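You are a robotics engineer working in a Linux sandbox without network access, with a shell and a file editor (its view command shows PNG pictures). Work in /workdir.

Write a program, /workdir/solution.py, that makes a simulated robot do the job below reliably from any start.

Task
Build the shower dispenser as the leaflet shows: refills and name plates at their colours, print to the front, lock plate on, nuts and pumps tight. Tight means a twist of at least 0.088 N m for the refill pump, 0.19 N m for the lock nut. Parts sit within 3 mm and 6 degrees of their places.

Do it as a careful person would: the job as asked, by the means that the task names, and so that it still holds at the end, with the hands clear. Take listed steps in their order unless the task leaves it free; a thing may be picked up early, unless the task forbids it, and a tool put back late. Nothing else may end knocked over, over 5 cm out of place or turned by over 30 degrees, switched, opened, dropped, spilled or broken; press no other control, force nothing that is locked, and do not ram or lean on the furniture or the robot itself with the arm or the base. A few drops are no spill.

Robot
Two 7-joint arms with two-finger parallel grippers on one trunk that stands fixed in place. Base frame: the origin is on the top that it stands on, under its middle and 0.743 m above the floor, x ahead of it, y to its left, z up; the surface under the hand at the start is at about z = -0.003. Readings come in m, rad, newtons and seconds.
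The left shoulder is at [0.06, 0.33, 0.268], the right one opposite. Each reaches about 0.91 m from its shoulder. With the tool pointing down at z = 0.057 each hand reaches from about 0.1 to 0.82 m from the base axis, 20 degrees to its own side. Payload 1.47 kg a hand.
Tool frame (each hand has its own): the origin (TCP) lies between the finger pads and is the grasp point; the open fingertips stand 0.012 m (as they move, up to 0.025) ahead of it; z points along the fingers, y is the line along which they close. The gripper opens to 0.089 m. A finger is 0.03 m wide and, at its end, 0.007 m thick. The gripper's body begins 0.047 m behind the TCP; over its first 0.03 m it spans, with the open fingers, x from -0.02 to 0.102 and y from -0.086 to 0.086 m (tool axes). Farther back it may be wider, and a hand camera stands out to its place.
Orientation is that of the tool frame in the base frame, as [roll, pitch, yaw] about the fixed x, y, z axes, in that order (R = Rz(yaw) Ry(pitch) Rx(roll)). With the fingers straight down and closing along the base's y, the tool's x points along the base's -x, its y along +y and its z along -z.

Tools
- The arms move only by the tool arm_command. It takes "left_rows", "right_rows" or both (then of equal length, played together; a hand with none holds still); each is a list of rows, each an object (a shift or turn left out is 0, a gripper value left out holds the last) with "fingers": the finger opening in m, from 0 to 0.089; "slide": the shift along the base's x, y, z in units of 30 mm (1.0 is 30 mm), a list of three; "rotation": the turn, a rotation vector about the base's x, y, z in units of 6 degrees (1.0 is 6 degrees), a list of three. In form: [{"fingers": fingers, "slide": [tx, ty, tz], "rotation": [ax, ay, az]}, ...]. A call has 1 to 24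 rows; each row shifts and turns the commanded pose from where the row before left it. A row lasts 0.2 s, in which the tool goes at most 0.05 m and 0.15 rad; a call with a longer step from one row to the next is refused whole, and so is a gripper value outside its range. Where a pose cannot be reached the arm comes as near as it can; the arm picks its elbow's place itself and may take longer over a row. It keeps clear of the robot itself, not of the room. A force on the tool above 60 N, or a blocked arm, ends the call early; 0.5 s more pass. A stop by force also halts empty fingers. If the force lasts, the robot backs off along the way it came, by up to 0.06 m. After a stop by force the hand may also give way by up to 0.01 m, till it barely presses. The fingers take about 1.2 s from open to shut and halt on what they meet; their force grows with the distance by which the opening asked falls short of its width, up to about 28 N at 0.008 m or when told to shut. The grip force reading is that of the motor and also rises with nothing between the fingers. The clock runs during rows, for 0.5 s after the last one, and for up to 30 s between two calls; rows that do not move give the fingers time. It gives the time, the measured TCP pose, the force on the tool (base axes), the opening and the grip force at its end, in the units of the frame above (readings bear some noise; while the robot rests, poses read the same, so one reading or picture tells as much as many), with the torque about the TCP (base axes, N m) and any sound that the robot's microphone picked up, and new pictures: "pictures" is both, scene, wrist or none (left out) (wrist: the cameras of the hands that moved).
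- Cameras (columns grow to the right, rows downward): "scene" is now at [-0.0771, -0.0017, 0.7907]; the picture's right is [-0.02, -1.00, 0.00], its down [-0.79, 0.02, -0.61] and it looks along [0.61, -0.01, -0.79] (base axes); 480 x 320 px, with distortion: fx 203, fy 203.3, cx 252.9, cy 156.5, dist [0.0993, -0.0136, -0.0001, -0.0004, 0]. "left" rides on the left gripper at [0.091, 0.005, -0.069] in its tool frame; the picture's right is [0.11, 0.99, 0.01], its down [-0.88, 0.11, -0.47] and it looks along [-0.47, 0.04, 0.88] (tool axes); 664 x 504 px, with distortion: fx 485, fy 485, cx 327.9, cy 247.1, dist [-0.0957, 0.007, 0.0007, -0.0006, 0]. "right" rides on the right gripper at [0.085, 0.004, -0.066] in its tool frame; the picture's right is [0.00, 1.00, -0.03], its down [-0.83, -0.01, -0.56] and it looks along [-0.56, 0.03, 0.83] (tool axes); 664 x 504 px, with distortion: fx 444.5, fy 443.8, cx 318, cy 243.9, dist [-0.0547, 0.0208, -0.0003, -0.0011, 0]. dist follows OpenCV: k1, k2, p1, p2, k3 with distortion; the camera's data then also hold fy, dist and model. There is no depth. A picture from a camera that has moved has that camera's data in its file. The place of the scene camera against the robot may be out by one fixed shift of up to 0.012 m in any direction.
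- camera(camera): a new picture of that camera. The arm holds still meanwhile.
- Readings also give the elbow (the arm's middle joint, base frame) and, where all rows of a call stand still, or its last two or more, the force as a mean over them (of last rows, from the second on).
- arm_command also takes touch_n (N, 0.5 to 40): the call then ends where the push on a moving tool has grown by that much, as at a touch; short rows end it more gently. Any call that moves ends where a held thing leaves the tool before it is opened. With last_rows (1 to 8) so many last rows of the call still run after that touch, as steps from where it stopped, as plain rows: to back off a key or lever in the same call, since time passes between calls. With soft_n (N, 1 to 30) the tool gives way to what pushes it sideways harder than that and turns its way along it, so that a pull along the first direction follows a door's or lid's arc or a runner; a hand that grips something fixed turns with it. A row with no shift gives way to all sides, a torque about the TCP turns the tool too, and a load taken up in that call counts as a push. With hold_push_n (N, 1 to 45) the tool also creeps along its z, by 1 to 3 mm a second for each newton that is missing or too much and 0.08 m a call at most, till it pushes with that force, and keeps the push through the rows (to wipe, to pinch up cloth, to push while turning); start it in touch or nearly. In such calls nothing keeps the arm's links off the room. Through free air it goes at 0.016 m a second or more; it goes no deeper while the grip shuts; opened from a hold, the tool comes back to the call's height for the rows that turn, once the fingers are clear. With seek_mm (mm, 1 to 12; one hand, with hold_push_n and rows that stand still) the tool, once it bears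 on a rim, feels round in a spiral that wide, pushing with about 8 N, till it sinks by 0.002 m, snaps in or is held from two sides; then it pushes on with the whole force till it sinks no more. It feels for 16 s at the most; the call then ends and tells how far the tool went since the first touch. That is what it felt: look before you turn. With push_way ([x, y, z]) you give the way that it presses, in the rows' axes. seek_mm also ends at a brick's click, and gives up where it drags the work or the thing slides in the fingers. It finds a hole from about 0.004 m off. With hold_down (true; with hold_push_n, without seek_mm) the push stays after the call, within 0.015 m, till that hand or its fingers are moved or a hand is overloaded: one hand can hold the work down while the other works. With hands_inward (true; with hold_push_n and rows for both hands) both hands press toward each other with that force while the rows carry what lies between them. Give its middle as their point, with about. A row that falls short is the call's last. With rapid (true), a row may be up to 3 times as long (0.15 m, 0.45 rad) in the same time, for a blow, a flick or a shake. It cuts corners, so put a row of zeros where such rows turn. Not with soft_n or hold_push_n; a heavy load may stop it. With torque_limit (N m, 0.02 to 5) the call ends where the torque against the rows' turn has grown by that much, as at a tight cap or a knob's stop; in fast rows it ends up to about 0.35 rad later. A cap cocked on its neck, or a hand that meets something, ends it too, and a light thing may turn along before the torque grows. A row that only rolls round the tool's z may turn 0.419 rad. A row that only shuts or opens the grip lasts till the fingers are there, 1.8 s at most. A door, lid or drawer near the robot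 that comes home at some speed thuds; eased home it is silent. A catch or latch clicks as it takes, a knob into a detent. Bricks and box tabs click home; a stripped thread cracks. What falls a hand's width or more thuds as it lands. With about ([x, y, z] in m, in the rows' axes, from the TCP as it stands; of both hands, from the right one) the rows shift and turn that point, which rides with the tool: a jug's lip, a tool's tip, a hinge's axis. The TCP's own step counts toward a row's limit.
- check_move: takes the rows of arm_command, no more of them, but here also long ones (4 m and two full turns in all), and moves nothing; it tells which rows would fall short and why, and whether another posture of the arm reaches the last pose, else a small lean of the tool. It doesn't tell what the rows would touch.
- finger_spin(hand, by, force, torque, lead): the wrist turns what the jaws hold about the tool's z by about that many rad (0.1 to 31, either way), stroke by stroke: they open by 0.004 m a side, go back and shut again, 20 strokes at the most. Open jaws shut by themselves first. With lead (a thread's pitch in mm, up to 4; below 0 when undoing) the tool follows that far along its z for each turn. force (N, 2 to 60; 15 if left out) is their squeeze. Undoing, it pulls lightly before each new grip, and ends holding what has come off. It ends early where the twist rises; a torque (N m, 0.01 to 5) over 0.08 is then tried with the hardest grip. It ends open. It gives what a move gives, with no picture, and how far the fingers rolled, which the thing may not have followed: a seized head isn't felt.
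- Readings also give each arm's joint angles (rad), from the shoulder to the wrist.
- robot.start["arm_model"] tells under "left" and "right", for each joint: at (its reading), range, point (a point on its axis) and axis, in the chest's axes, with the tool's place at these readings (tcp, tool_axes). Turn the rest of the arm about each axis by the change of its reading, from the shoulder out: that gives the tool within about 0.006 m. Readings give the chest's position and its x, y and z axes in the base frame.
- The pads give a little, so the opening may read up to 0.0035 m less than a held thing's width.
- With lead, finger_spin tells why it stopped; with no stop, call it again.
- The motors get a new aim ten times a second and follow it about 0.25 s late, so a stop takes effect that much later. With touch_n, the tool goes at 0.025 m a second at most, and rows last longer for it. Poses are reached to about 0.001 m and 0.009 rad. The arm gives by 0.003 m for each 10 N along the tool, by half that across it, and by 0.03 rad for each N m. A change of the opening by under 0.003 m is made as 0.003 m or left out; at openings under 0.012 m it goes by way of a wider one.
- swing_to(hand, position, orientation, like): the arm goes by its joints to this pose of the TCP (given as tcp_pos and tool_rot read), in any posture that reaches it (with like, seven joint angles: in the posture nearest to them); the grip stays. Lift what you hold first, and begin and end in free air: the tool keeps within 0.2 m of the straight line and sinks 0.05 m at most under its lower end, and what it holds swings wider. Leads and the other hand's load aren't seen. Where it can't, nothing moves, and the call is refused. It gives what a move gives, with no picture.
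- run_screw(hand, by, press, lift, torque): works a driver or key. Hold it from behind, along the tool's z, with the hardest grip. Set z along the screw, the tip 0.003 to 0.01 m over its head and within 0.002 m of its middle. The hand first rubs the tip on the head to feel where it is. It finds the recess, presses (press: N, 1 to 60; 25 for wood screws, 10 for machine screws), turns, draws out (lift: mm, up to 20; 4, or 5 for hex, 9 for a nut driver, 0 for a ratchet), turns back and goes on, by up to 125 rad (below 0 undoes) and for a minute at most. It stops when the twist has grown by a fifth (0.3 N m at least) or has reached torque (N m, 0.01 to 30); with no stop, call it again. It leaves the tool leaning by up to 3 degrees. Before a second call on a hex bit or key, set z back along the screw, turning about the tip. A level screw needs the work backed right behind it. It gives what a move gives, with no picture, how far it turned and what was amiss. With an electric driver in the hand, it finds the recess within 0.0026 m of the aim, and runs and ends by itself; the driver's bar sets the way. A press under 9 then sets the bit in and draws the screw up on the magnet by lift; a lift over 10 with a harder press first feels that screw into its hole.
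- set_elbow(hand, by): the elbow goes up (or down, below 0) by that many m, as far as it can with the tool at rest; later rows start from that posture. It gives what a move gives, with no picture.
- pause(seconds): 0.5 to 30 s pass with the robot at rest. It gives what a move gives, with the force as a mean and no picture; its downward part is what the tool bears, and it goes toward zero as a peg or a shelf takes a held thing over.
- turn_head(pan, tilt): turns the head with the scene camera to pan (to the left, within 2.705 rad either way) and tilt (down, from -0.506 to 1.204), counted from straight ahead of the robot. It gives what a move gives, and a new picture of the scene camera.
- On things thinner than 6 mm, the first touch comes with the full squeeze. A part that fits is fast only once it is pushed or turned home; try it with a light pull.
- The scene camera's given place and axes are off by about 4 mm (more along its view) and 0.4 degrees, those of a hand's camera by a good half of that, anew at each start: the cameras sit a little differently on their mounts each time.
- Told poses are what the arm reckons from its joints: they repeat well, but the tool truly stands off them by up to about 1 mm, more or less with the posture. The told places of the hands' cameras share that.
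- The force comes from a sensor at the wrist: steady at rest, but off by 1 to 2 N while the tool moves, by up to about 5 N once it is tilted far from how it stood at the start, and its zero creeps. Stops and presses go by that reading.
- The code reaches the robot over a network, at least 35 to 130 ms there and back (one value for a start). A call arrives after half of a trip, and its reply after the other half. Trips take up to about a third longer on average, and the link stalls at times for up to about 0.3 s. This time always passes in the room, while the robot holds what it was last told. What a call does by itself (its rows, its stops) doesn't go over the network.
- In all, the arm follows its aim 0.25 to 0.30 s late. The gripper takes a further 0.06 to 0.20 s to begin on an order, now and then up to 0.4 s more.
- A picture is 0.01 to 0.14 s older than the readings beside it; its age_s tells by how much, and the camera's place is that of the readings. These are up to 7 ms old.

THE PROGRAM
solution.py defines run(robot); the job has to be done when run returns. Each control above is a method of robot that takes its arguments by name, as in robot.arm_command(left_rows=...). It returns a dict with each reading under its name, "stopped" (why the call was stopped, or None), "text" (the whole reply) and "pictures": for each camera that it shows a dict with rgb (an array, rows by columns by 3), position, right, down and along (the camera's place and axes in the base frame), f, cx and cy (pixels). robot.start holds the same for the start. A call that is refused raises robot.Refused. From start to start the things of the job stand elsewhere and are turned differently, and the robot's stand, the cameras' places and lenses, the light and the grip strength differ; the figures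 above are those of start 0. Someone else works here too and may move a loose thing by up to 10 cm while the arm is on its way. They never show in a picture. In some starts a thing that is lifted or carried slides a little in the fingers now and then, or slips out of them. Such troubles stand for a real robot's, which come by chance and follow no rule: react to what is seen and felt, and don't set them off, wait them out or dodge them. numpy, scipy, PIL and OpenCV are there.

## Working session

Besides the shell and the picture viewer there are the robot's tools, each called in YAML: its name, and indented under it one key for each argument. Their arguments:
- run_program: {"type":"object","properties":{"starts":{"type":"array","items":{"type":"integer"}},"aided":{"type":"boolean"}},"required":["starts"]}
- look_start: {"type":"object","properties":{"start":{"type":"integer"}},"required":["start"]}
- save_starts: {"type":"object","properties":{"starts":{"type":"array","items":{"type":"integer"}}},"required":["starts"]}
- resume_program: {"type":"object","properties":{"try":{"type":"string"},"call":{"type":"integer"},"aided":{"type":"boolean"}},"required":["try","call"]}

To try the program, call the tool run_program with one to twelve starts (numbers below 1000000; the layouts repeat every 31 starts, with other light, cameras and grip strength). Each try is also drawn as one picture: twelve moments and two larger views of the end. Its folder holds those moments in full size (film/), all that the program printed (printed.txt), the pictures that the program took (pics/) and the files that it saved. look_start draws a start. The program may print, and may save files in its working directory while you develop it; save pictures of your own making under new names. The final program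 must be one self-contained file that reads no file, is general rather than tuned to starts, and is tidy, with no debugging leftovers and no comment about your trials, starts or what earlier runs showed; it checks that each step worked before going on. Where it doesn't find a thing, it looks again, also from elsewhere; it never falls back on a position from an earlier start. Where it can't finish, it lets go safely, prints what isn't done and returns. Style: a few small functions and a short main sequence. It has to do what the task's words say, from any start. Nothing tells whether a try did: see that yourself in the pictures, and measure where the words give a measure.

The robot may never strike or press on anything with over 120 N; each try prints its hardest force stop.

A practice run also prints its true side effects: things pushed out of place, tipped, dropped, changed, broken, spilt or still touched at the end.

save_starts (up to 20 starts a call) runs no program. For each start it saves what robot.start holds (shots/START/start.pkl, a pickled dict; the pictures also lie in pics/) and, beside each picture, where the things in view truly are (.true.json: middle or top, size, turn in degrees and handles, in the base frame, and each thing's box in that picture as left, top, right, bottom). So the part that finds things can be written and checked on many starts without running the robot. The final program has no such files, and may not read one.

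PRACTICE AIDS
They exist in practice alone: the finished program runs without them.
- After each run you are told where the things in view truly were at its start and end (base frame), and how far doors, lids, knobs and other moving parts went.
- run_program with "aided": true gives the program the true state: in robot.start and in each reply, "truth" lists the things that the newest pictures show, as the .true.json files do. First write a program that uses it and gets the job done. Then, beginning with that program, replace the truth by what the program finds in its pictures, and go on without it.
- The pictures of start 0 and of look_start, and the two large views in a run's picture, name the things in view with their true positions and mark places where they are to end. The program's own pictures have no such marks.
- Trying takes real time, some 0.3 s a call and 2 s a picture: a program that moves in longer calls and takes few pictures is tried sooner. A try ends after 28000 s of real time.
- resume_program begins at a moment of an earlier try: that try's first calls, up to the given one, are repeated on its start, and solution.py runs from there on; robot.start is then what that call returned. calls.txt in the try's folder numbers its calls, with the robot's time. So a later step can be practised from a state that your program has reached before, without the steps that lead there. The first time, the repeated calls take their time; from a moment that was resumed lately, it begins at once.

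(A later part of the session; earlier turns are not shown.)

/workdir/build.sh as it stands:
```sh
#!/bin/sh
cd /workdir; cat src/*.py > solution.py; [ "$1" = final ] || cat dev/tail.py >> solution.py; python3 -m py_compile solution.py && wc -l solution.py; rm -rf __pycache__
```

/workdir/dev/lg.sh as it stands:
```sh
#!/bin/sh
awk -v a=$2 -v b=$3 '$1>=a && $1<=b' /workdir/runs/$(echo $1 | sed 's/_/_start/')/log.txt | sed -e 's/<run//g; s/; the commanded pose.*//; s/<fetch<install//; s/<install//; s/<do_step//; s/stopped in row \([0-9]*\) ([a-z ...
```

```bash
cd /workdir && cat src/f_handling.py
```

```text
# ---------------------------------------------------------------- choosing a grasp

# A seat is a pose against its mate; a grasp is the tool's pose against the part.
Job = namedtuple('Job', 'part mate seat')
Plan = namedtuple('Plan', 'arm part grasp width ease mate seat', defaults=(0, None, None))


def grasp_at(lowest, width, yaw, pitch=0, aside=0):
    """The grasp whose fingertips come down to that height of the part, that far beside its axis."""
    return frame(rz=yaw) @ frame(aside, 0, lowest + 15 * abs(np.sin(pitch))) @ down(0, pitch) @ frame(z=-fingertip(width))


def side_up(part):
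    """The side of a lying part that faces up."""
    side = heading(part.pose[2])
    return np.round(side / (pi / 2)) * pi / 2 if part.kind in PRINT else side


def standing_hold(bench, part):
    tips, width = np.multiply(HOLDS[part.kind].standing, part.size)
    return max(tips, min(0.7, bench.table + 5 - part.place[2])), width


def slanted_grasps(part, sides, deeper=0):
    """Grasps that serve both while the part stands and while it lies with one of these sides up."""
    tips, width, gap = np.multiply(HOLDS[part.kind].lying, part.size)
    over = np.arccos(LYING[part.kind][2, 2])
    for side, (yaw, pitch) in product(sides, ((0, over - 0.97), (pi, 0.6 - over), (0, over), (pi, -over))):
        depth = min(12, part.shape[0].hy - 15 * np.sin(over - abs(pitch)) - gap + deeper)
        yield frame(rz=side) @ frame(x=-depth) @ grasp_at(tips, width, yaw, pitch), width


def collar_grasps(pump):
    """Grasps on the collar of a lying pump, from any side above it."""
    collar = pump.shape[0]
    for roll, yaw, pitch, aside in product((0, -0.3, 0.3), (0, pi), (0, -0.4, 0.4, -0.8), (0, -13, 13)):
        middle = frame(z=collar.z1 / 2, rz=side_up(pump) + roll) @ frame(ry=np.arccos(LYING['pump'][2, 2]))
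        yield middle @ grasp_at(27 * abs(roll) - collar.r, 2 * collar.r, yaw, pitch, aside - 9 * pitch), 2 * collar.r


def grasps(bench, part):
    """The grasps for a part as it rests now, each with the part's width there."""
    hold = HOLDS[part.kind]
    if part.upright:
        tips, width = standing_hold(bench, part)
        return [(grasp_at(tips, width, yaw, pitch, -9 * pitch), width) for yaw, pitch in product(hold.yaws, hold.pitches)]
    if part.inverted:
        return [(part.flip @ grasp, width) for grasp, width in slanted_grasps(part, hold.yaws, 1.2 * part.shape[0].z0)]
    return list(slanted_grasps(part, [side_up(part)]))


def makeshift_grasps(bench, part):
    """Grasps that only serve to put the part elsewhere: off its middle, aslant, or end to end."""
    hold, body = HOLDS[part.kind], part.shape[0]
    if part.inverted:
        return [(part.flip @ grasp, width) for grasp, width in makeshift_grasps(bench, part.flipped())]
    if part.kind == 'pump':
        return list(slanted_grasps(part, turns(12)) if part.upright else collar_grasps(part))
    if part.upright:
        ground, (tips, width) = frame(), standing_hold(bench, part)
        spans = [(yaw, width, body.hx + body.hy - width / 2 - body.r) for yaw in hold.yaws]
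    else:
        ground = frame(rz=side_up(part)) @ frame(-body.hy, 0, body.z1 / 2, ry=pi / 2)
        _, width, tips = np.multiply(hold.lying, part.size)
        spans = [(yaw, width, body.z1 / 2) for yaw in (0, pi)]
        spans += [(yaw, body.z1, body.hx - body.r) for yaw in (-pi / 2, pi / 2) if body.z1 < WIDE_OPEN]
    return [(ground @ grasp_at(tips, width, yaw, pitch, shift * length - 9 * pitch), width)
            for (yaw, width, length), shift, pitch in product(spans, (0, -0.65, 0.65), (0, -0.3, 0.3, -0.6))]


def jaw_room(bench, plan, pose):
    """How much room the hand has round the part at that pose, and with which opening."""
    way = bench.way_up(plan.arm, pose @ plan.grasp, plan.part.at(inv(plan.grasp)))
    options = [(-np.inf, 0)]
    for play in (12, 5, 2.2):
        if play > max(options)[0]:
            gap = clearance(hand_shape(plan.width + 2 * play), way, bench.others(plan.part) + bench.fixtures)
            options.append((min(play, gap), plan.width + 2 * play))
    return max(options)


def ease(bench, plan, pose):
    """How well the arm can hold the part at that pose."""
    arm, tool = plan.arm, pose @ plan.grasp
    if (tool[2, 2] > -0.45 or abs(tool[2, 1]) > 0.5 or apply(tool, HAND_CORNERS)[:, 2].min() < bench.table + 10
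            or arm.stretch(frame(z=HOLDS[plan.part.kind].rise) @ tool) > FARTHEST or not arm.passes(tool, bench.leaflet)):
        return -np.inf
    room = jaw_room(bench, plan, pose)[0]
    strain = 15 * max(0, abs(arm.wrist(tool)) - WRIST_RANGE) + 10 * norm(tool[:2, 2]) + (arm.stretch(tool) / 450) ** 4
    return room - strain if room > 1.5 else -np.inf


def comes_alone(bench, plan):
    """Whether no other loose thing gets between the jaws or hangs over the part."""
    neighbours = [thing for thing in bench.loose if thing is not plan.part]
    way = [frame(z=z) @ plan.part.pose for z in range(0, 100, 5)]
    return (clearance(hand_shape(0), [pose @ plan.grasp for pose in way[::5]], neighbours) > 1
            and clearance(hand_shape(plan.width), [way[0] @ plan.grasp], bench.fixtures) > 1
            and clearance(plan.part.shape[:1], way[4:], neighbours) > -1)


def ways_to_take(bench, part, options, arms):
    """Plans to take the part where it is, the easiest first."""
    def rated(plan):
        tool = part.pose @ plan.grasp
        misses = sum(norm((tool - miss) @ [0, 0, 24, 1]) < 6 and abs(tool[:, 1] @ miss[:, 1]) > 0.9 for miss in bench.missed)
        lever = norm((apply(tool, 24 * UP) - part.core().mean(0))[:2])
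        return plan._replace(ease=ease(bench, plan, part.pose) - 12 * misses - 0.1 * lever if misses < 2 else -np.inf)

    plans = sorted((rated(Plan(arm, part, *option)) for arm, option in product(arms, options)), key=lambda plan: -plan.ease)
    return (plan for plan in plans if plan.ease > -np.inf and comes_alone(bench, plan))


def easiest(plans):
    return max((plan for plan in plans if plan.ease > -np.inf), key=lambda plan: plan.ease, default=None)


def choose(bench, takes, mate, seats):
    """The easiest way from one of the takes to one of the seats, if there is any."""
    known = {}

    def rated(plan, seat):
        key = plan.arm, *np.round(seat @ plan.grasp, 2).flat
        if key not in known:
            known[key] = ease(bench, plan, mate.pose @ seat)
        from_behind = plan.part.kind == 'name plate' and plan.grasp[1, 0] > 0.9
        return plan._replace(mate=mate, seat=seat, ease=plan.ease + known[key] - 8 * from_behind)

    return easiest(rated(plan, seat) for plan, seat in product(takes, seats))


def arms_for(bench, job):
    """The arms that may do the job: to turn a part, an arm has to reach it from straight above."""
    above = job.mate.pose @ job.seat @ grasp_at(*HOLDS[job.part.kind].standing, 0)
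    near, far = sorted(bench.arms, key=lambda arm: arm.stretch(above))
    return [near] if job.part.kind in THREADS and far.stretch(above) > FARTHEST else [near, far]


def releases(bench, job):
    """The poses against its mate in which a part may be let go."""
    kind = job.part.kind
    yaws = [bench.pump_turn] if kind == 'pump' else [0] if kind in PRINT else turns(SYMMETRY[kind])
    return [job.seat @ frame(z=HOLDS[kind].release * job.part.size, rz=yaw) for yaw in yaws]


def to_seat(bench, parts, job):
    """The easiest way to take one of the parts straight to its seat. A pump may lie, and at need go in at any turn."""
    is_pump, seats = job.part.kind == 'pump', releases(bench, job)
    takes = [plan for part in parts if part.upright or is_pump
             for plan in ways_to_take(bench, part, grasps(bench, part), arms_for(bench, job))]
    return (choose(bench, takes, job.mate, seats)
            or choose(bench, takes, job.mate, [seats[0] @ frame(rz=yaw) for yaw in turns(12) if is_pump]))


def best_takes(bench, part):
    takes = [plan for options in (grasps, makeshift_grasps)
             for plan in islice(ways_to_take(bench, part, options(bench, part), bench.arms), 40)]
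    return [plan for plan in takes if plan.ease > easiest(takes).ease - 16]


def ways_to_lie(part):
    """How the part may be laid on the table; one that lies already keeps its upper side."""
    sides = turns(2) + pi / 2 if part.upright or part.inverted else [side_up(part)]
    return [LYING[part.kind] @ frame(rz=-side - pi / 2) for side in sides if part.kind in LYING]


def to_spot(bench, takes, spot, rests, onward):
    """A way to rest the part on a spot of the table such that there is a way onward."""
    plans, part = [], takes[0].part
    for stance in (frame(rz=yaw) @ rest for yaw, rest in product(turns(8), rests)):
        resting = part.at(spot.pose @ stance)
        if (clearance(part.shape, [resting.pose], bench.others() + bench.fixtures) > 15
                and (plan := choose(bench, takes, spot, [stance])) and (then := onward(resting))):
            plans.append(plan._replace(ease=plan.ease + then.ease))
    return easiest(plans)


def choose_relay(bench, part, job):
    """The next move with a part that cannot go straight to its seat: onto its feet, or else to where there is room for that."""
    def onward(resting):
        return to_seat(bench, [resting], job)

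    def to_feet(takes, spot):
        return takes and part.kind != 'pump' and to_spot(bench, takes, spot, [frame()], onward)

    def to_room(takes, spot):
        return to_spot(bench, takes, spot, ways_to_lie(part), lambda laid: onward(laid) or to_feet(best_takes(bench, laid), spot))

    def to_open(takes, spot):
        return to_spot(bench, takes, spot, [part.flip] * int(part.inverted),
                       lambda laid: next(ways_to_take(bench, laid, grasps(bench, laid), bench.arms), None))

    if takes := best_takes(bench, part):
        moves = [*product(spots := free_spots(bench), (to_feet, to_room)), *product(spots, [to_open])]
        return next(filter(None, (way(takes, spot) for spot, way in moves)), None)


def make_room(bench, part):
    """A move that takes the nearest loose thing away from a part that is hemmed in."""
    gap, neighbour = min(((thing.distance(part.surface()).min(), thing) for thing in bench.loose if thing is not part),
                         key=lambda pair: pair[0], default=(np.inf, None))
    if gap > 60:
        return None
    inspect(bench, neighbour)
    rests = [frame()] if neighbour.upright and neighbour.kind != 'pump' else ways_to_lie(neighbour)
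    if takes := best_takes(bench, neighbour):
        return next(filter(None, (to_spot(bench, takes, spot, rests, lambda laid: easiest(best_takes(bench, laid)))
                                  for spot in free_spots(bench) if norm(spot.place - part.place) > 150)), None)


# ---------------------------------------------------------------- handling

CREEP = np.arange(2.4, -2.6, -0.4)  # the last heights on the way into a seat


def find_front(part, views, others):
    """The part, turned so that its front is where its nozzle or its print is seen, if any is."""
    if part.kind == 'pump':
        return best(refine(part.at(part.pose @ frame(rz=yaw)), views, others, (1, 1, 1, 0, 0, 0.1), 2, part.pose) for yaw in turns(36))[0]
    if part.kind not in PRINT:
        return part
    twins = [part.at(part.pose @ frame(rz=yaw)) for yaw in turns(SYMMETRY[part.kind])]
    twin, score = best((twin, lettering(twin, view, others)) for twin, view in product(twins, views))
    return twin if score > 0.05 else None


def find_rest(part, views, others):
    """The part as close pictures show it, and how well it fits. A nut may turn out to rest on its face or its rim."""
    seen, fit = best(settle(part, views, others, (0, 0.12, -0.12), slack) for slack in (5, 20))
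    if part.kind != 'nut':
        return seen, fit
    middle = seen.core().mean(0)
    centred = frame(*-apply(inv(seen.pose), middle))
    fits = [settle(seen.at(frame(*middle, rz=yaw) @ frame(rx=tilt) @ centred), views, others)
            for tilt, count in ((0, 3), (pi / 2, 12), (pi, 3)) for yaw in turns(count)]
    return max(fits, key=lambda fit: fit[1] + 0.1 * fit[0].inverted)


def inspect(bench, part):
    """Measures a loose part from opposite sides, and goes on round it until its front is seen."""
    arm = bench.left if part.place[1] > 0 else bench.right
    views, others = [], bench.others(part) + part.holders()
    first = heading(part.pose[:, 0]) + (3 * pi / 4 if part.kind == 'refill' else pi / 2)
    for turn in (0, pi / 2, pi / 4, -pi / 4):
        views += [bench.look(arm, part.core().mean(0), first + turn + side) for side in (0, pi)]
        seen, fit = find_rest(part, views, others)
        bench.mirages += [part.place] * int(fit < CLOSE_FIT)
        part.pose = confirm(seen, fit, CLOSE_FIT)
        if read := find_front(part, views, others):
            break
    if not read and part.kind == 'name plate':
        read = find_front(part.flipped(), views, bench.others(part))
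    if not read and part.upright:
        raise Setback(f'no print is seen on the {part}')
    part.pose = (read or part).pose


def pick(bench, plan):
    arm, part, grasp, width = plan[:4]
    opening = jaw_room(bench, plan, part.pose)[1]
    above = frame(z=part.surface()[:, 2].max() + 35 - (part.pose @ grasp)[2, 3])
    bench.travel(arm, part.pose @ grasp)
    arm.grip(opening)
    bench.missed.append(part.pose @ grasp)
    bench.descend(arm, above @ part.pose @ grasp)
    leeway = 3, 3, 0, 0, 0, 0.02 * (part.kind != 'nut')
    part.pose = confirm(*refine(part, [arm.picture()], bench.others(part) + part.holders(), sigma=leeway))
    arm.grip(min(opening, width + 10))
    arm.push(above @ part.pose @ grasp, part.pose @ grasp, touch_n=4)
    if (arm.pose - part.pose @ grasp)[2, 3] > 4.5:
        raise Setback(f'something is in the way to the {part}')
    arm.grip(0)
    if abs(arm.width - width) > 2.5:
        arm.grip(opening)
        raise Setback(f'the jaws did not close on the {part}')
    bench.missed.pop()
    x, _, z = apply(inv(arm.pose), (part.pose @ grasp)[:3, 3])
    arm.load, arm.picked_at = part.at(frame(x, 0, z) @ inv(grasp)), part.pose
    bench.loose.remove(part)


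def see_load(bench, arm):
    """Sees how the load sits in the fingers. Returns the picture, with the load blanked out."""
    view = arm.picture()
    load, others = arm.load.at(arm.pose @ arm.load.pose), bench.others()
    pivot = frame(*apply(arm.pose, 15 * UP), rz=heading(arm.pose[:, 1]) - pi / 2)
    yaw = 0.02 if load.kind in ('name plate', 'pump') else 0.003

    def fitted(drop, sigma, slack):
        seen, fit = refine(load.at(frame(z=-drop) @ load.pose), [view], others, sigma, slack, pivot)
        return seen, fit + 2 * lettering(seen, view, others) - 0.005 * min(10, norm(seen.place - load.place))

    sunk, sunk_fit = best(fitted(drop, (0.12, 0.25, 2, 0, 0.004, yaw), 1) for drop in range(-3, 19, 3))
    askew, askew_fit = best(fitted(drop, (2, 0.3, 3, 0, 0.07, yaw), 10) for drop in (0, 10, 22, 36))
    load = askew if askew_fit > max(FAIR_FIT, sunk_fit + 0.2) else sunk
    arm.load.pose = inv(arm.pose) @ load.pose
    view.blank(load.surface())
    return view


def let_go(bench, arm):
    """Opens the jaws as far as there is room. Returns the load as it was let go."""
    part, arm.load = arm.load.at(arm.pose @ arm.load.pose), None
    opening = jaw_room(bench, Plan(arm, part, inv(part.pose) @ arm.pose, arm.width), part.pose)[1]
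    arm.grip(opening)
    return part


def set_down(bench, arm, pose):
    """Rests the load on whatever is under that pose."""
    bench.travel(arm, pose @ inv(arm.load.pose))
    see_load(bench, arm)
    tool = pose @ inv(arm.load.pose)
    bench.descend(arm, frame(z=8) @ tool)
    arm.push(*(frame(z=z) @ tool for z in range(6, -8, -2)), touch_n=3)
    bench.loose.append(let_go(bench, arm))


def take_aim(bench, plan, views):
    views.append(see_load(bench, plan.arm))
    bench.sight_stand(views)
    if plan.mate is not bench.stand:
        plan.mate.pose = refine(plan.mate, views, bench.others(plan.mate), sigma=(1, 1, 0, 0, 0, 0), slack=2)[0].pose


def insert(bench, plan):
    """Lowers the load into its seat, feeling for it if need be. Returns it as it was let go."""
    arm, hold, views = plan.arm, HOLDS[plan.part.kind], []
    entry = (hold.entry - hold.release) * plan.part.size

    def tool(height):
        return frame(z=height) @ plan.mate.pose @ plan.seat @ inv(arm.load.pose)

    def stuck():
        return (arm.pose - tool(0))[2, 3] > max(0.35 * entry, 2)

    bench.travel(arm, min((tool(0) @ frame(y=aside) for aside in (-80, 80)), key=arm.stretch))
    take_aim(bench, plan, views)
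    bench.travel(arm, tool(0))
    bench.descend(arm, tool(entry + 12))
    take_aim(bench, plan, views)
    arm.push(*map(tool, (entry + 6, entry + 3, entry, entry - 2, *CREEP)), touch_n=4)
    if stuck():
        arm.rows([{}] * 4, hold_push_n=4, push_way=[0, 0, -1])
    if stuck():
        arm.rows([{}] * 2, hold_push_n=5, push_way=[0, 0, -1], seek_mm=3)
    if stuck() or norm((arm.pose - tool(0))[:2, 3]) > 5:
        raise Setback(f'the {plan.part} does not go into its seat')
    return let_go(bench, arm)


def check_seat(bench, arm, part):
    """Makes sure that the part is where its pose says. Returns its pose as it is seen."""
    views = [arm.picture()]
    for turn in (0.6, -0.6, None):
        seen, fit = best(refine(part.turned(yaw), views, bench.others(part), sigma=(1, 1, 0.5, 0, 0, 0.05))
                         for yaw in ((0, 0.1, -0.1) if part.kind == 'pump' else (0,)))
        if fit > FAIR_FIT and norm(seen.place - part.place) < 3:
            return seen.pose
        if turn:
            views.append(bench.look_from_front(arm, part.place, turn))
            bench.sight_stand(views[1:])
    raise Setback(f'the {part} is not in its place')


def find_seated(bench, job):
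    """Counts the job's part as mounted, if it is seen to sit in its seat."""
    arm, part, others = arms_for(bench, job)[0], job.part, bench.others()
    views = [bench.look_from_front(arm, apply(job.mate.pose, job.seat[:3, 3]), turn) for turn in (0.8, 0, -0.8)]
    bench.sight_stand(views)
    seat, hold = job.mate.pose @ job.seat, HOLDS[part.kind]
    lifts = np.multiply((0, hold.release, hold.entry), part.size) if part.kind in THREADS else (0,)
    seen, fit = best(refine(part.at(seat @ frame(z=lift, rz=yaw)), views, others, sigma=(1, 1, 1.5, 0, 0, 0.05), slack=2)
                     for lift, yaw in product(lifts, turns(24) if part.kind == 'pump' else (0,)))
    if fit > CLOSE_FIT and (part.kind not in PRINT or max(lettering(seen, view, others) for view in views) > 0.03):
        part.pose = frame(z=(seat - seen.pose)[2, 3]) @ seen.pose
        bench.mounted.append(part)


# ---------------------------------------------------------------- threads

def turning_poses(part):
    tips, width = THREADS[part.kind].tips * part.size, HOLDS[part.kind].standing[1] * part.size
    return [part.pose @ grasp_at(tips, width, yaw) for yaw in HOLDS[part.kind].yaws]


def wind_up(arm, part, way):
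    """Opens round a threaded part and winds the wrist up for a stroke: way 1 undoes it, -1 tightens it."""
    start = max(turning_poses(part), key=lambda tool: (-way * arm.wrist(tool) - WRIST_RANGE) % (2 * pi))
    turn = arm.wrist(start) - arm.wrist(arm.aim)
    arm.grip(THREADS[part.kind].opening * part.size)
    arm.move(frame(z=1) @ arm.aim, start @ frame(rz=turn))
    arm.roll(turn, 0.4)
    return inv(arm.pose) @ part.pose


def clamp(arm, part, squeeze):
    width = HOLDS[part.kind].standing[1] * part.size
    arm.grip(width - squeeze)
    if abs(arm.width - width) > 1.5:
        raise Dropped(f'the jaws did not close on the {part}')


def tighten(arm, twist):
    """Turns on in small steps until the twist is well passed or the jaws slip. Tells whether it was passed."""
    arm.grip(0)
    most = -np.inf
    for _ in range(25):
        arm.roll(-0.025, 1)
        if (first := arm.twist) > twist:
            arm.call('pause', seconds=0.5)
            most = max(most, min(first, arm.twist + 0.01))
        if most > min(twist, arm.twist) + 0.07 or arm.wrist(arm.aim) < -WRIST_RANGE - 0.2:
            break
    return most > twist + 0.015


def screw(bench, arm, part):
    """Turns a part that has caught on its thread, stroke by stroke, until it is tight. Returns how far it turned."""
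    thread, turned = THREADS[part.kind], 0
    hand = hand_shape(thread.opening * part.size + 6)
    start = max(turning_poses(part), key=lambda tool: clearance(hand, [tool], bench.others(part)) - abs(arm.wrist(tool)))
    bench.travel(arm, start)
    arm.grip(thread.opening * part.size + 6)
    bench.descend(arm, start)
    try:
        for _ in range(20):
            held, slack, wound = wind_up(arm, part, -1), arm.twist, arm.wrist(arm.aim)
            clamp(arm, part, squeeze=2)
            tight = arm.roll(-WRIST_RANGE - wound, 0.2, torque_limit=0.07) and tighten(arm, slack + thread.twist)
            part.pose = frame(*part.place, rz=heading((arm.pose @ held)[:, 0]))
            turned += wound - arm.wrist(arm.pose)
            if tight:
                return turned
        raise Setback(f'the {part} does not get tight')
    finally:
        arm.grip(thread.opening * part.size)


def unscrew(arm, part, angle):
    """Undoes a threaded part by that angle and lifts it off."""
    strokes = int(np.ceil(angle / 2.5))
    for _ in range(strokes):
        held = wind_up(arm, part, 1)
        clamp(arm, part, squeeze=8)
        arm.roll(angle / strokes, 0.2)
        part.pose = frame(*part.place, rz=heading((arm.pose @ held)[:, 0]))
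    arm.push(frame(z=1.5) @ arm.aim)
    if arm.push(*(frame(z=z) @ arm.aim for z in np.arange(0.5, 10, 0.5)), touch_n=4):
        arm.grip(THREADS[part.kind].opening * part.size)
        raise Setback(f'the {part} does not come off its thread')
    arm.load = part.at(held @ frame(z=HOLDS[part.kind].release * part.size))
    arm.picked_at = frame(z=-10) @ arm.pose @ arm.load.pose
```

```bash
cd /workdir && cat src/g_job.py
```

```text
# ---------------------------------------------------------------- the job

def persist(tries, action, *arguments, unless=()):
    for left in reversed(range(tries)):
        try:
            return action(*arguments)
        except Setback as setback:
            if not left or isinstance(setback, unless):
                raise
            print(f'Once more, as {setback}.')


def fetch(bench, job, may_relay):
    """Picks up a part for the job, after resting it elsewhere if it has fallen over or is out of reach."""
    for _ in range(8):
        alike = [thing for thing in bench.loose if str(thing) == str(job.part)]
        if not alike:
            raise Setback(f'no {job.part} is to be seen')
        plan = to_seat(bench, alike, job)
        part = plan.part if plan else alike[-1]
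        inspect(bench, part)
        if plan := to_seat(bench, [part], job):
            pick(bench, plan)
            return plan
        relay = (may_relay or not part.upright) and choose_relay(bench, part, job) or may_relay and make_room(bench, part)
        if not relay:
            return None
        pick(bench, relay)
        set_down(bench, relay.arm, relay.mate.pose @ relay.seat)


def seat_part(bench, job, plan):
    released = persist(3, insert, bench, plan, unless=Dropped)
    job.part.pose = job.mate.pose @ frame(z=(job.seat - plan.seat)[2, 3]) @ plan.seat
    bench.mounted.append(job.part)
    if job.part.kind in THREADS:
        job.part.place[:2] = released.place[:2]
    else:
        check_seat(bench, plan.arm, job.part)


def fasten(bench, job):
    """Screws the part tight. A pump is started again from another angle until its nozzle ends up to the front."""
    part = job.part
    arm = min(arms_for(bench, job), key=lambda arm: norm(arm.pose[:3, 3] - part.place))
    for left in reversed(range(4)):
        start = part.pose
        turned = persist(2, screw, bench, arm, part, unless=Dropped)
        part.pose = check_seat(bench, arm, part)
        if part.kind != 'pump' or abs(turn_between(bench.stand.pose, part.pose)[2] + 0.015) < 0.07:
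            return
        if left:
            bench.pump_turn = turn_between(part.pose, start)[2]
            unscrew(arm, part, 1 + (turned if turned > PUMP_TURNS[0] else PUMP_TURNS[1]))
            bench.mounted.remove(part)
            seat_part(bench, job, Plan(arm, part, inv(arm.load.pose), arm.width, 0, job.mate, *releases(bench, job)))
    print(f'The nozzle of the pump on the {job.mate} does not point to the front.')


def free_hands(bench):
    """Puts back what a hand still holds."""
    for arm in bench.arms:
        if arm.load:
            with suppress(Setback):
                persist(3, set_down, bench, arm, arm.picked_at, unless=Dropped)
        if arm.load:
            let_go(bench, arm)


def take_stock(bench, job):
    """Frees the hands and looks at everything anew, first of all at the job's seat."""
    free_hands(bench)
    bench.mounted = [part for part in bench.mounted if part is not job.part]
    survey(bench)
    find_seated(bench, job)
    find_parts(bench)


def install(bench, job, may_relay):
    """Takes the job as far as it goes, from wherever an earlier setback left it."""
    if bench.in_doubt:
        take_stock(bench, job)
    bench.in_doubt = True
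    if job.part not in bench.mounted and (plan := fetch(bench, job, may_relay)):
        seat_part(bench, job, plan)
    if job.part in bench.mounted:
        if job.part.kind in THREADS:
            fasten(bench, job)
        bench.wanted.remove(job.part)
    bench.in_doubt = False


def do_step(bench, jobs):
    """Fits the parts of one step of the leaflet, the farthest first; one that is hemmed in waits for the others."""
    jobs = sorted(jobs, key=lambda job: -norm((job.mate.pose @ job.seat)[:3, 3] - bench.left.shoulder))
    for may_relay, job in product((False, False, True), jobs):
        if job.part in bench.wanted:
            persist(8, install, bench, job, may_relay)
    if any(job.part in bench.wanted for job in jobs):
        raise Setback(f'no hand can take a {jobs[0].part.kind} to its seat')


def leaflet_steps(stand, tags):
    def job(kind, colour, mate, *place):
        return Job(Thing(kind, frame(), stand.size, colour), mate, frame(*np.multiply(place, stand.size)))

    refills = [job('refill', tags[x], stand, x, 0, DECK) for x in BAYS]
    return [refills,
            [job('name plate', tags[x], stand, x, SLOT_Y, DECK) for x in BAYS],
            [job('lock plate', None, stand, 0, 0, POST_TOP)],
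            [job('nut', 'brass', stand, x, 0, NUT_SEAT) for x in POSTS],
            [job('pump', None, refill.part, 0, 0, PUMP_SEAT) for refill in refills]]


def run(robot):
    bench = Bench(robot)
    try:
        tags = persist(3, get_bearings, bench)
        steps = leaflet_steps(bench.stand, tags)
        bench.wanted = [job.part for jobs in steps for job in jobs]
        persist(3, survey, bench)
        persist(3, find_parts, bench)
        for jobs in steps:
            do_step(bench, jobs)
        print('The dispenser is built.')
    except Setback as setback:
        print(f'Stopped, as {setback}. Not fitted: {", ".join(map(str, bench.wanted)) or "all parts"}.')
    free_hands(bench)
    for arm in bench.arms:
        with suppress(Setback):
            persist(2, bench.park, arm)
```

```bash
cd /workdir && ./build.sh && grep -n "^_DROP" solution.py && ls runs | tail -12 && sh dev/lg.sh 042_7 400 640 190 | grep -v "fly<\|picture<\|grip<look" | head -150
```

```text
1551 solution.py
1518:_DROP = {}
040_start12
040_start14
040_start5
040_start7
040_start8
041_start7
042_start10
042_start12
042_start14
042_start5
042_start7
042_start8
401 820 FIT pick brass nut 0.62 [508.4 328.4 4.1] [-0.3 0. ] d [-0.6 -0.8 0. ] [0. 0. 0.]
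402 821 grip<pick l [509.1 332.4 54.6] y89.7 F [-1.0, -0.2, 0.4] T 0.05 w36.9 
403 823 pick l [508.2 331.4 33.9] y89.7 F [-0.9, -0.4, 0.1] T 0.06 w36.9 
404 825 grip<pick l [508.1 331.4 33.8] y89.7 F [-1.1, -0.5, 0.2] T 0.05 w27.6 
406 830 DEVDROP brass nut
407 831 run<<module> l [431.3 54.1 224.2] y88.4 F [-1.2, -0.2, 0.2] T 0.07 w37.5 
407 831 TEXT ['heard: thud']
408 833 grip l [431.3 54.2 224.1] y88.4 F [-1.1, -0.1, 0.3] T 0.05 w0.0 
408 833 SETBACK call<grip the brass nut slipped out of the fingers
408 833 ## Once more, as the brass nut slipped out of the fingers.
408 833 FREED
430 862 FIT survey<take_stock stand 0.70 [536.7 74.3 0.9] [3.2 0. ] d [0.3 -0.4 0. ] [0. 0. -0.]
439 872 FIT sight_stand<find_seated<take_stock stand 0.71 [536.9 74. 0.9] [3.4 0. ] d [0.2 -0.4 0. ] [0. 0. 0.2]
439 872 FIT find_seated<take_stock brass nut 0.02 [435.9 69.2 125.3] [3.4 0. ] d [0.5 1.2 2.1] [0. 0. 0.]
439 872 SEATED brass nut False
439 872 FIT detect<find_parts<take_stock pump 0.76 [458.2 297.6 59.4] [69.9 0. ] d [0.2 -0.4 0. ] [0. 0. -0.8]
439 872 FIT detect<find_parts<take_stock pump 0.74 [544.5 283.4 59.2] [82.2 0. ] d [0.5 -0.6 -0.2] [0. 0. -0.2]
439 872 FIT detect<find_parts<take_stock pump 0.74 [630.9 269. 59.3] [93.3 0. ] d [0.9 -1. -0.1] [0. 0. -0.9]
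439 872 FIT detect<find_parts<take_stock brass nut 0.52 [329.7 134.7 4.5] [0.1 0. ] d [-2.3 0.7 0.5] [0. 0. 0.1]
448 905 FIT detect<find_parts<take_stock brass nut 0.77 [334.2 125.9 13.5] [33.9 90. ] d [-1.8 1.9 -3.1] [0. 0. -8.6]
448 905 SURVEY ['pump', 'pump', 'pump', 'brass nut'] dt51
455 948 FIT find_rest<inspect brass nut 0.80 [334.1 125.8 13.2] [30. 90.] d [-0.1 -0.2 -0.3] [-0. 0. 2.9]
455 948 FIT find_rest<inspect brass nut 0.80 [334.1 125.8 13.2] [30. 90.] d [-0.1 -0.2 -0.3] [-0. 0. 2.9]
455 948 FIT find_rest<inspect brass nut 0.80 [334.1 125.8 13.2] [30. 90.] d [-0.1 -0.2 -0.3] [-0. 0. 2.9]
455 948 FIT find_rest<inspect brass nut 0.59 [329. 134.6 1.2] [0.1 0. ] d [-0.1 0.2 -2.1] [0. 0. 0.1]
455 948 FIT find_rest<inspect brass nut 0.68 [328.3 135.2 1.1] [120.1 4.2] d [-0.9 0.8 -2.2] [2.2 3.6 0.2]
455 948 FIT find_rest<inspect brass nut 0.60 [329.1 134.4 0.9] [-119.8 0. ] d [0. 0.1 -2.4] [0. 0. 0.2]
455 948 FIT find_rest<inspect brass nut 0.50 [328.3 144.1 14.9] [5. 90.] d [-0.9 -0.2 1.7] [-0. 0. 5.]
455 948 FIT find_rest<inspect brass nut 0.66 [324.2 142.9 13.2] [29.4 90. ] d [0.1 -0. 0. ] [0. -0. -0.6]
455 948 FIT find_rest<inspect brass nut 0.50 [321.4 139.2 14.5] [56.7 90. ] d [0.9 -0.1 1.3] [-0. 0. -3.3]
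455 948 FIT find_rest<inspect brass nut 0.41 [321.9 135.9 10.4] [89.7 90. ] d [2.7 1.5 -2.8] [0. 0. -0.3]
455 948 FIT find_rest<inspect brass nut 0.54 [318. 129.7 14.5] [119.5 84.9] d [-2.5 0.3 1.3] [-2.5 4.4 -0.5]
455 948 FIT find_rest<inspect brass nut 0.42 [326.4 130.4 10.6] [150.4 90. ] d [2.2 4.7 -2.6] [-0. -0. 0.4]
455 948 FIT find_rest<inspect brass nut 0.53 [329.5 125.7 14.8] [-176.2 90. ] d [0.4 1.2 1.6] [-0. 0. 3.8]
455 948 FIT find_rest<inspect brass nut 0.81 [334.2 125.8 13.2] [-149.3 90. ] d [0.1 0.1 -0.1] [-0. 0. 0.7]
455 948 FIT find_rest<inspect brass nut 0.59 [335.6 126.5 13.4] [-136.3 90. ] d [-2.1 -2.9 0.1] [-0. -0. -16.3]
455 948 FIT find_rest<inspect brass nut 0.43 [340.6 132.8 13. ] [-95.8 90. ] d [1.5 -1.6 -0.2] [0. -0. -5.8]
455 948 FIT find_rest<inspect brass nut 0.43 [344.4 143.9 11.5] [-60. 90.] d [6.6 4.6 -1.7] [0. 0. 0.]
455 948 FIT find_rest<inspect brass nut 0.47 [334.4 146.6 12.5] [-28.4 90. ] d [0.3 3.6 -0.8] [-0. -0. 1.6]
455 948 FIT find_rest<inspect brass nut 0.56 [328.9 135.9 23.8] [0.1 0. ] d [-0.3 1.5 0.7] [0. 0. 0.1]
455 948 FIT find_rest<inspect brass nut 0.57 [328.8 135.8 23.7] [120.1 0. ] d [-0.3 1.5 0.5] [0. 0. 0.1]
455 948 FIT find_rest<inspect brass nut 0.55 [328.8 135.9 23.7] [-119.9 0. ] d [-0.3 1.5 0.5] [-0. 0. 0.1]
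455 948 RELAY (array([596. , -204. , 13.9]), array([-90., 90.])) dt112.2
455 948 PLAN ('right', 'brass nut', array([180., 90.]), [(array([2.2, 19.4]), '-0.5'), (array([12., 39.]), '1.3')]) dt112.2
458 984 grip<pick r [330.2 132.1 225.5] y30.6 F [0.1, 0.4, -0.5] T -0.02 w19.2 
459 991 move<descend<pick r [330.3 132.1 62.2] y30.5 F [0.1, 0.4, -0.7] T -0.02 w19.2 
461 992 FIT pick brass nut 0.79 [335.2 126. 13.2] [-149.3 90. ] d [1. 0.2 0. ] [0. 0. 0.]
462 994 pick r [331. 132. 25.8] y30.5 F [0.2, 0.5, -1.2] T -0.02 w19.2 
463 996 grip<pick r [331.2 132. 25.8] y30.5 F [0.2, 0.7, -0.9] T -0.02 w15.2 
467 1002 FIT see_load<set_down brass nut 0.57 [595.8 -204.1 206.6] [-90.1 90. ] d [-0.2 0. -2.1] [-0. 0. -0.]
467 1002 FIT see_load<set_down brass nut 0.62 [595.7 -211.3 200.3] [-90.1 90. ] d [-0.3 -7.2 13.5] [-7.7 0. -0. ]
468 1011 move<descend<set_down r [588.4 -204.5 36.5] y89.8 F [0.4, 1.0, -1.0] T -0.02 w15.2 
469 1013 set_down r [588.9 -204.6 33.6] y89.8 F [0.3, 0.7, -0.8] T -0.02 w15.2 STOP4 touch
470 1014 grip<let_go<set_down r [588.8 -204.6 33.6] y89.8 F [0.1, 0.6, -1.0] T -0.02 w39.1 
478 1026 FIT find_rest<inspect brass nut 0.90 [596. -205.3 18.2] [-88.4 89.9] d [-0.2 -1.1 -0.7] [-0. -0. 1.8]
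478 1026 FIT find_rest<inspect brass nut 0.91 [596. -205.5 18.2] [-90.2 89.9] d [-0.2 -1.3 -0.6] [-0. 0. 7.]
478 1026 FIT find_rest<inspect brass nut 0.91 [596. -205.5 18.2] [-90.2 89.9] d [-0.2 -1.3 -0.6] [-0. 0. 7.]
478 1026 FIT find_rest<inspect brass nut 0.67 [586.8 -205.5 6.4] [-0.1 0. ] d [0.8 -0. -1.9] [0. 0. -0.1]
478 1026 FIT find_rest<inspect brass nut 0.72 [585.7 -205.3 7.4] [119.6 7.9] d [-0.4 0.1 -0.8] [1.9 7.7 -0.1]
478 1026 FIT find_rest<inspect brass nut 0.71 [585.7 -205.3 7.4] [-120. 7.7] d [-0.4 0.1 -0.9] [1.8 7.5 -0.1]
478 1026 FIT find_rest<inspect brass nut 0.54 [586.5 -192.5 16.4] [-2.4 90. ] d [0.4 3. -1.8] [-0. -0. -2.4]
478 1026 FIT find_rest<inspect brass nut 0.56 [579.6 -195.2 17.3] [29.5 90. ] d [-1.5 1.7 -0.9] [0. 0. -0.5]
478 1026 FIT find_rest<inspect brass nut 0.51 [577.8 -200.4 17.7] [58.3 90. ] d [0.3 0.1 -0.5] [-0. 0. -1.7]
478 1026 FIT find_rest<inspect brass nut 0.75 [576.3 -205.8 18. ] [91.8 90. ] d [0.1 -0.4 -0.2] [-0. 0. 1.8]
478 1026 FIT find_rest<inspect brass nut 0.48 [577.3 -211.3 19. ] [123.7 90. ] d [-0.2 -0.8 0.8] [0. -0. 3.7]
478 1026 FIT find_rest<inspect brass nut 0.52 [579.5 -216.2 16. ] [145.9 90. ] d [-1.6 -2.1 -2.2] [0. -0. -4.1]
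478 1026 FIT find_rest<inspect brass nut 0.57 [585.2 -218.9 18.2] [-176.4 90. ] d [-0.9 -3.5 -0. ] [-0. 0. 3.6]
478 1026 FIT find_rest<inspect brass nut 0.42 [591.5 -213.4 17.3] [-145.3 90. ] d [0.5 0.7 -0.9] [-0. 0. 4.7]
478 1026 FIT find_rest<inspect brass nut 0.53 [595.3 -210.3 18.7] [-117.7 90. ] d [0.6 0.1 0.5] [0. 0. 2.3]
478 1026 FIT find_rest<inspect brass nut 0.91 [596. -205.3 18.1] [-88.6 90. ] d [0. 0.2 -0.1] [-0. -0. 1.4]
478 1026 FIT find_rest<inspect brass nut 0.64 [595.6 -202.3 18.4] [-69.3 90. ] d [1. -1.8 0.2] [0. -0. -9.3]
478 1026 FIT find_rest<inspect brass nut 0.58 [593.3 -196.5 18.1] [-35.9 90. ] d [2.3 0.3 -0.1] [-0. 0. -5.9]
478 1026 FIT find_rest<inspect brass nut 0.58 [586.7 -205.9 29.7] [-0. 0.] d [0.6 -0.4 1.6] [0. 0. -0.]
478 1026 FIT find_rest<inspect brass nut 0.56 [586.5 -206. 29.5] [120. 0.] d [0.5 -0.5 1.3] [0. 0. -0.]
478 1026 FIT find_rest<inspect brass nut 0.58 [586.7 -205.9 29.6] [-120. 0.] d [0.6 -0.5 1.5] [-0. 0. -0.]
478 1026 RELAY (array([548. , -228. , 0.9]), array([135., 0.])) dt25.2
478 1026 PLAN ('right', 'brass nut', array([90. , 34.4]), [(array([12. , 51.2]), '-0.3'), (array([12. , 51.2]), '-2.3')]) dt25.2
481 1062 grip<pick r [565.7 -205.9 220.1] y1.5 F [0.7, 0.6, -1.6] T -0.08 w50.8 
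482 1069 move<descend<pick r [565.7 -206.1 66.6] y1.6 F [0.7, 0.0, -1.8] T 0.0 w50.8 
484 1070 FIT pick brass nut 0.78 [595.9 -207. 18.1] [-88.6 90. ] d [-0.1 -1.7 0. ] [0. 0. 0.]
485 1072 grip<pick r [565.6 -206.2 66.6] y1.6 F [0.6, 0.0, -1.6] T 0.0 w36.9 
486 1074 pick r [565.7 -207.9 31.6] y1.6 F [0.6, 0.6, -1.2] T -0.07 w36.9 
487 1075 grip<pick r [565.6 -207.7 31.9] y1.6 F [0.6, 0.8, -0.8] T -0.09 w27.6 
489 1077 REFUSED swing_to {'hand': 'right', 'position': [(0.5382739663156514), (-0.2377260336843486), (0.22535125630441924)], 'orientation': [(3.1415926535897927), (0.6007963267948968), (-2.
489 1077 SETBACK call<swing<fly it found no way there; nothing moved
491 1080 REFUSED swing_to {'hand': 'right', 'position': [(0.285), (-0.37), (0.56)], 'orientation': [(3.141592653589793), (0.0), (-0.8)], 'like': [(-0.17593962545252784), 0.2, 0, 1.8, 0, 1, (
491 1080 SETBACK call<swing<fly it found no way there; nothing moved
491 1080 ## Once more, as it found no way there; nothing moved.
493 1082 REFUSED swing_to {'hand': 'right', 'position': [(0.5656008055646082), (-0.2077174707500693), (0.23218813456010579)], 'orientation': [(3.141592653589793), (-0.97), (0.024787442684832
493 1082 SETBACK call<swing<fly it found no way there; nothing moved
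495 1082 REFUSED swing_to {'hand': 'right', 'position': [(0.285), (-0.37), (0.56)], 'orientation': [(3.141592653589793), (0.0), (-0.8)], 'like': [(-0.17593962545252784), 0.2, 0, 1.8, 0, 1, (
495 1082 SETBACK call<swing<fly it found no way there; nothing moved
495 1082 ## Once more, as it found no way there; nothing moved.
496 1082 REFUSED swing_to {'hand': 'right', 'position': [(0.5656008055646082), (-0.2077174707500693), (0.23218879859683664)], 'orientation': [(3.141592653589793), (-0.97), (0.024787442684832
496 1082 SETBACK call<swing<fly it found no way there; nothing moved
498 1083 REFUSED swing_to {'hand': 'right', 'position': [(0.285), (-0.37), (0.56)], 'orientation': [(3.141592653589793), (0.0), (-0.8)], 'like': [(-0.17593962545252784), 0.2, 0, 1.8, 0, 1, (
498 1083 SETBACK call<swing<fly it found no way there; nothing moved
498 1083 ## Once more, as it found no way there; nothing moved.
500 1084 REFUSED swing_to {'hand': 'right', 'position': [(0.5656008055646082), (-0.2077174707500693), (0.23219212451982874)], 'orientation': [(3.141592653589793), (-0.97), (0.024787442684832
500 1084 SETBACK call<swing<fly it found no way there; nothing moved
502 1085 REFUSED swing_to {'hand': 'right', 'position': [(0.285), (-0.37), (0.56)], 'orientation': [(3.141592653589793), (0.0), (-0.8)], 'like': [(-0.17593962545252784), 0.2, 0, 1.8, 0, 1, (
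502 1085 SETBACK call<swing<fly it found no way there; nothing moved
503 1087 grip<let_go<free_hands r [566.9 -207.8 232.3] y1.5 F [0.4, 0.5, -1.1] T -0.03 w51.5 
503 1087 TEXT ['heard: thud']
503 1087 FREED
523 1113 FIT survey<take_stock stand 0.70 [536.8 74.4 0.9] [3.3 0. ] d [-0.1 0.5 0. ] [0. 0. -0.1]
532 1123 FIT sight_stand<find_seated<take_stock stand 0.73 [537. 73.9 0.9] [3.3 0. ] d [0.2 -0.5 0. ] [0. 0. 0.]
532 1123 FIT find_seated<take_stock brass nut 0.01 [435.4 68.5 143.2] [3.4 0. ] d [-0. 0.5 3.2] [0. 0. 0.]
532 1123 SEATED brass nut False
532 1123 FIT detect<find_parts<take_stock pump 0.75 [631. 269.1 59. ] [93.4 0. ] d [1. -0.9 -0.4] [0. 0. -0.8]
532 1123 FIT detect<find_parts<take_stock pump 0.74 [458.3 297.7 59.4] [70.2 0. ] d [0.3 -0.3 -0. ] [0. 0. -0.4]
532 1123 FIT detect<find_parts<take_stock pump 0.73 [544.6 283.5 59. ] [84.2 0. ] d [0.6 -0.5 -0.4] [0. 0. 1.8]
532 1123 FIT detect<find_parts<take_stock brass nut 0.88 [519.2 -211.8 0.9] [0. 0.] d [-0.8 0.2 -3.2] [0. 0. 0.]
532 1123 SURVEY ['pump', 'pump', 'pump', 'brass nut'] dt17
539 1156 FIT find_rest<inspect brass nut 0.88 [518.4 -211.5 -0.3] [-6.8 0. ] d [-0.8 0.3 -1.2] [0. 0. 0.]
539 1156 FIT find_rest<inspect brass nut 0.88 [518.4 -211.5 -0.3] [-6.8 0. ] d [-0.8 0.3 -1.2] [0. 0. 0.1]
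539 1156 FIT find_rest<inspect brass nut 0.88 [518.4 -211.5 -0.3] [-6.8 0. ] d [-0.8 0.3 -1.2] [0. 0. 0.]
539 1156 FIT find_rest<inspect brass nut 0.87 [518.4 -211.5 -0.5] [0. 0.] d [0. 0. -0.1] [0. 0. 0.]
539 1156 FIT find_rest<inspect brass nut 0.85 [518.4 -211.5 -0.4] [120. 0.] d [-0. -0. -0.1] [0. 0. -0.]
539 1156 FIT find_rest<inspect brass nut 0.86 [518.4 -211.5 -0.4] [-120. 0.] d [-0. 0. -0.1] [0. 0. 0.]
539 1156 FIT find_rest<inspect brass nut 0.64 [518.5 -201.5 7.6] [-1. 90.] d [0.1 0.1 -2. ] [0. -0. -1.]
539 1156 FIT find_rest<inspect brass nut 0.59 [513.4 -201.2 9.1] [26.5 90. ] d [-0.1 1.7 -0.5] [-0. 0. -3.5]
539 1156 FIT find_rest<inspect brass nut 0.59 [508.9 -205.9 9.1] [58.2 90. ] d [-1. 0.6 -0.5] [-0. -0. -1.8]
539 1156 FIT find_rest<inspect brass nut 0.55 [508.1 -211.7 9.2] [91.3 90. ] d [-0.4 -0.2 -0.4] [0. -0. 1.3]
539 1156 FIT find_rest<inspect brass nut 0.66 [507.8 -217.3 9.2] [118.1 90. ] d [-2. -0.8 -0.4] [-0. -0. -1.9]
539 1156 FIT find_rest<inspect brass nut 0.72 [513.5 -221.4 7.3] [153.3 84.7] d [0. -1.3 -2.3] [4.5 -2.9 3.3]
539 1156 FIT find_rest<inspect brass nut 0.71 [518.2 -222.4 8.8] [178.7 90. ] d [-0.3 -1. -0.8] [-0. -0. -1.3]
539 1156 FIT find_rest<inspect brass nut 0.63 [524.2 -222.5 7.6] [-151.2 90. ] d [0.8 -2.4 -2. ] [0. 0. -1.2]
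539 1156 FIT find_rest<inspect brass nut 0.62 [528.5 -219.6 6.7] [-120.2 90. ] d [1.5 -3.2 -2.9] [0. 0. -0.2]
539 1156 FIT find_rest<inspect brass nut 0.56 [531.2 -210.9 9.3] [-87.2 90. ] d [2.9 0.6 -0.3] [-0. 0. 2.8]
539 1156 FIT find_rest<inspect brass nut 0.58 [528.5 -205.2 8.8] [-57.8 90. ] d [1.5 1.3 -0.8] [0. -0. 2.2]
539 1156 FIT find_rest<inspect brass nut 0.60 [523.9 -202.6 8.1] [-30.2 90. ] d [0.5 0.3 -1.5] [0. 0. -0.2]
539 1156 FIT find_rest<inspect brass nut 0.83 [518.5 -211.2 19.3] [0.1 0. ] d [0.1 0.2 -0.2] [0. 0. 0.1]
539 1156 FIT find_rest<inspect brass nut 0.83 [518.5 -211.2 19.3] [120.1 0. ] d [0. 0.2 -0.2] [-0. 0. 0.1]
539 1156 FIT find_rest<inspect brass nut 0.85 [518.5 -211.2 19.4] [-119.9 0. ] d [0.1 0.3 -0.2] [0. 0. 0.1]
539 1156 RELAY (array([596. , -204. , 13.9]), array([-180., 90.])) dt152.4
539 1156 PLAN ('right', 'brass nut', array([75. , 34.4]), [(array([12. , 51.2]), '2.4'), (array([12. , 51.2]), '1.8')]) dt152.4
542 1194 grip<pick r [510.9 -209.4 220.2] y164.9 F [0.8, 0.6, -1.5] T -0.1 w51.5 
543 1201 move<descend<pick r [510.8 -209. 54.5] y164.9 F [0.7, 0.9, -1.2] T -0.11 w51.5 
545 1202 FIT pick brass nut 0.82 [519.6 -213.6 19.4] [-119.9 0. ] d [1.1 -2.3 0. ] [0. 0. 0.]
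546 1204 grip<pick r [510.7 -209.1 54.6] y164.9 F [0.7, 0.8, -1.2] T -0.1 w37.5 
547 1205 pick r [512.1 -211.5 34.2] y165.0 F [0.5, 0.5, -1.3] T -0.08 w37.5 
548 1206 grip<pick r [512.3 -211.5 35.1] y165.0 F [1.2, 0.7, -0.7] T -0.08 w27.3 
554 1215 FIT see_load<set_down brass nut 0.77 [595.6 -203.5 211.8] [-179.8 89.8] d [-0. 0.1 4.9] [0. 0. -0.]
554 1215 FIT see_load<set_down brass nut 0.80 [595.5 -203.8 213.1] [-179.8 89.6] d [-0.2 -0.2 0.2] [0.6 0. -0. ]
555 1224 move<descend<set_down r [593.6 -219.4 34.7] y110.5 F [-0.3, 0.0, -1.2] T -0.07 w27.3 STOP8 touch
555 1224 SETBACK move<descend<set_down STOP8 touch
555 1224 ## Once more, as STOP8 touch
560 1231 FIT see_load<set_down<free_hands brass nut 0.76 [519.4 -212.9 210.4] [-120. 0.2] d [-0. -0. 0.] [0. 0. 0.]
560 1231 FIT see_load<set_down<free_hands brass nut 0.83 [519.1 -212.9 210.3] [-120. 3.7] d [-0.3 0. -0.1] [0.9 3.5 0. ]
```

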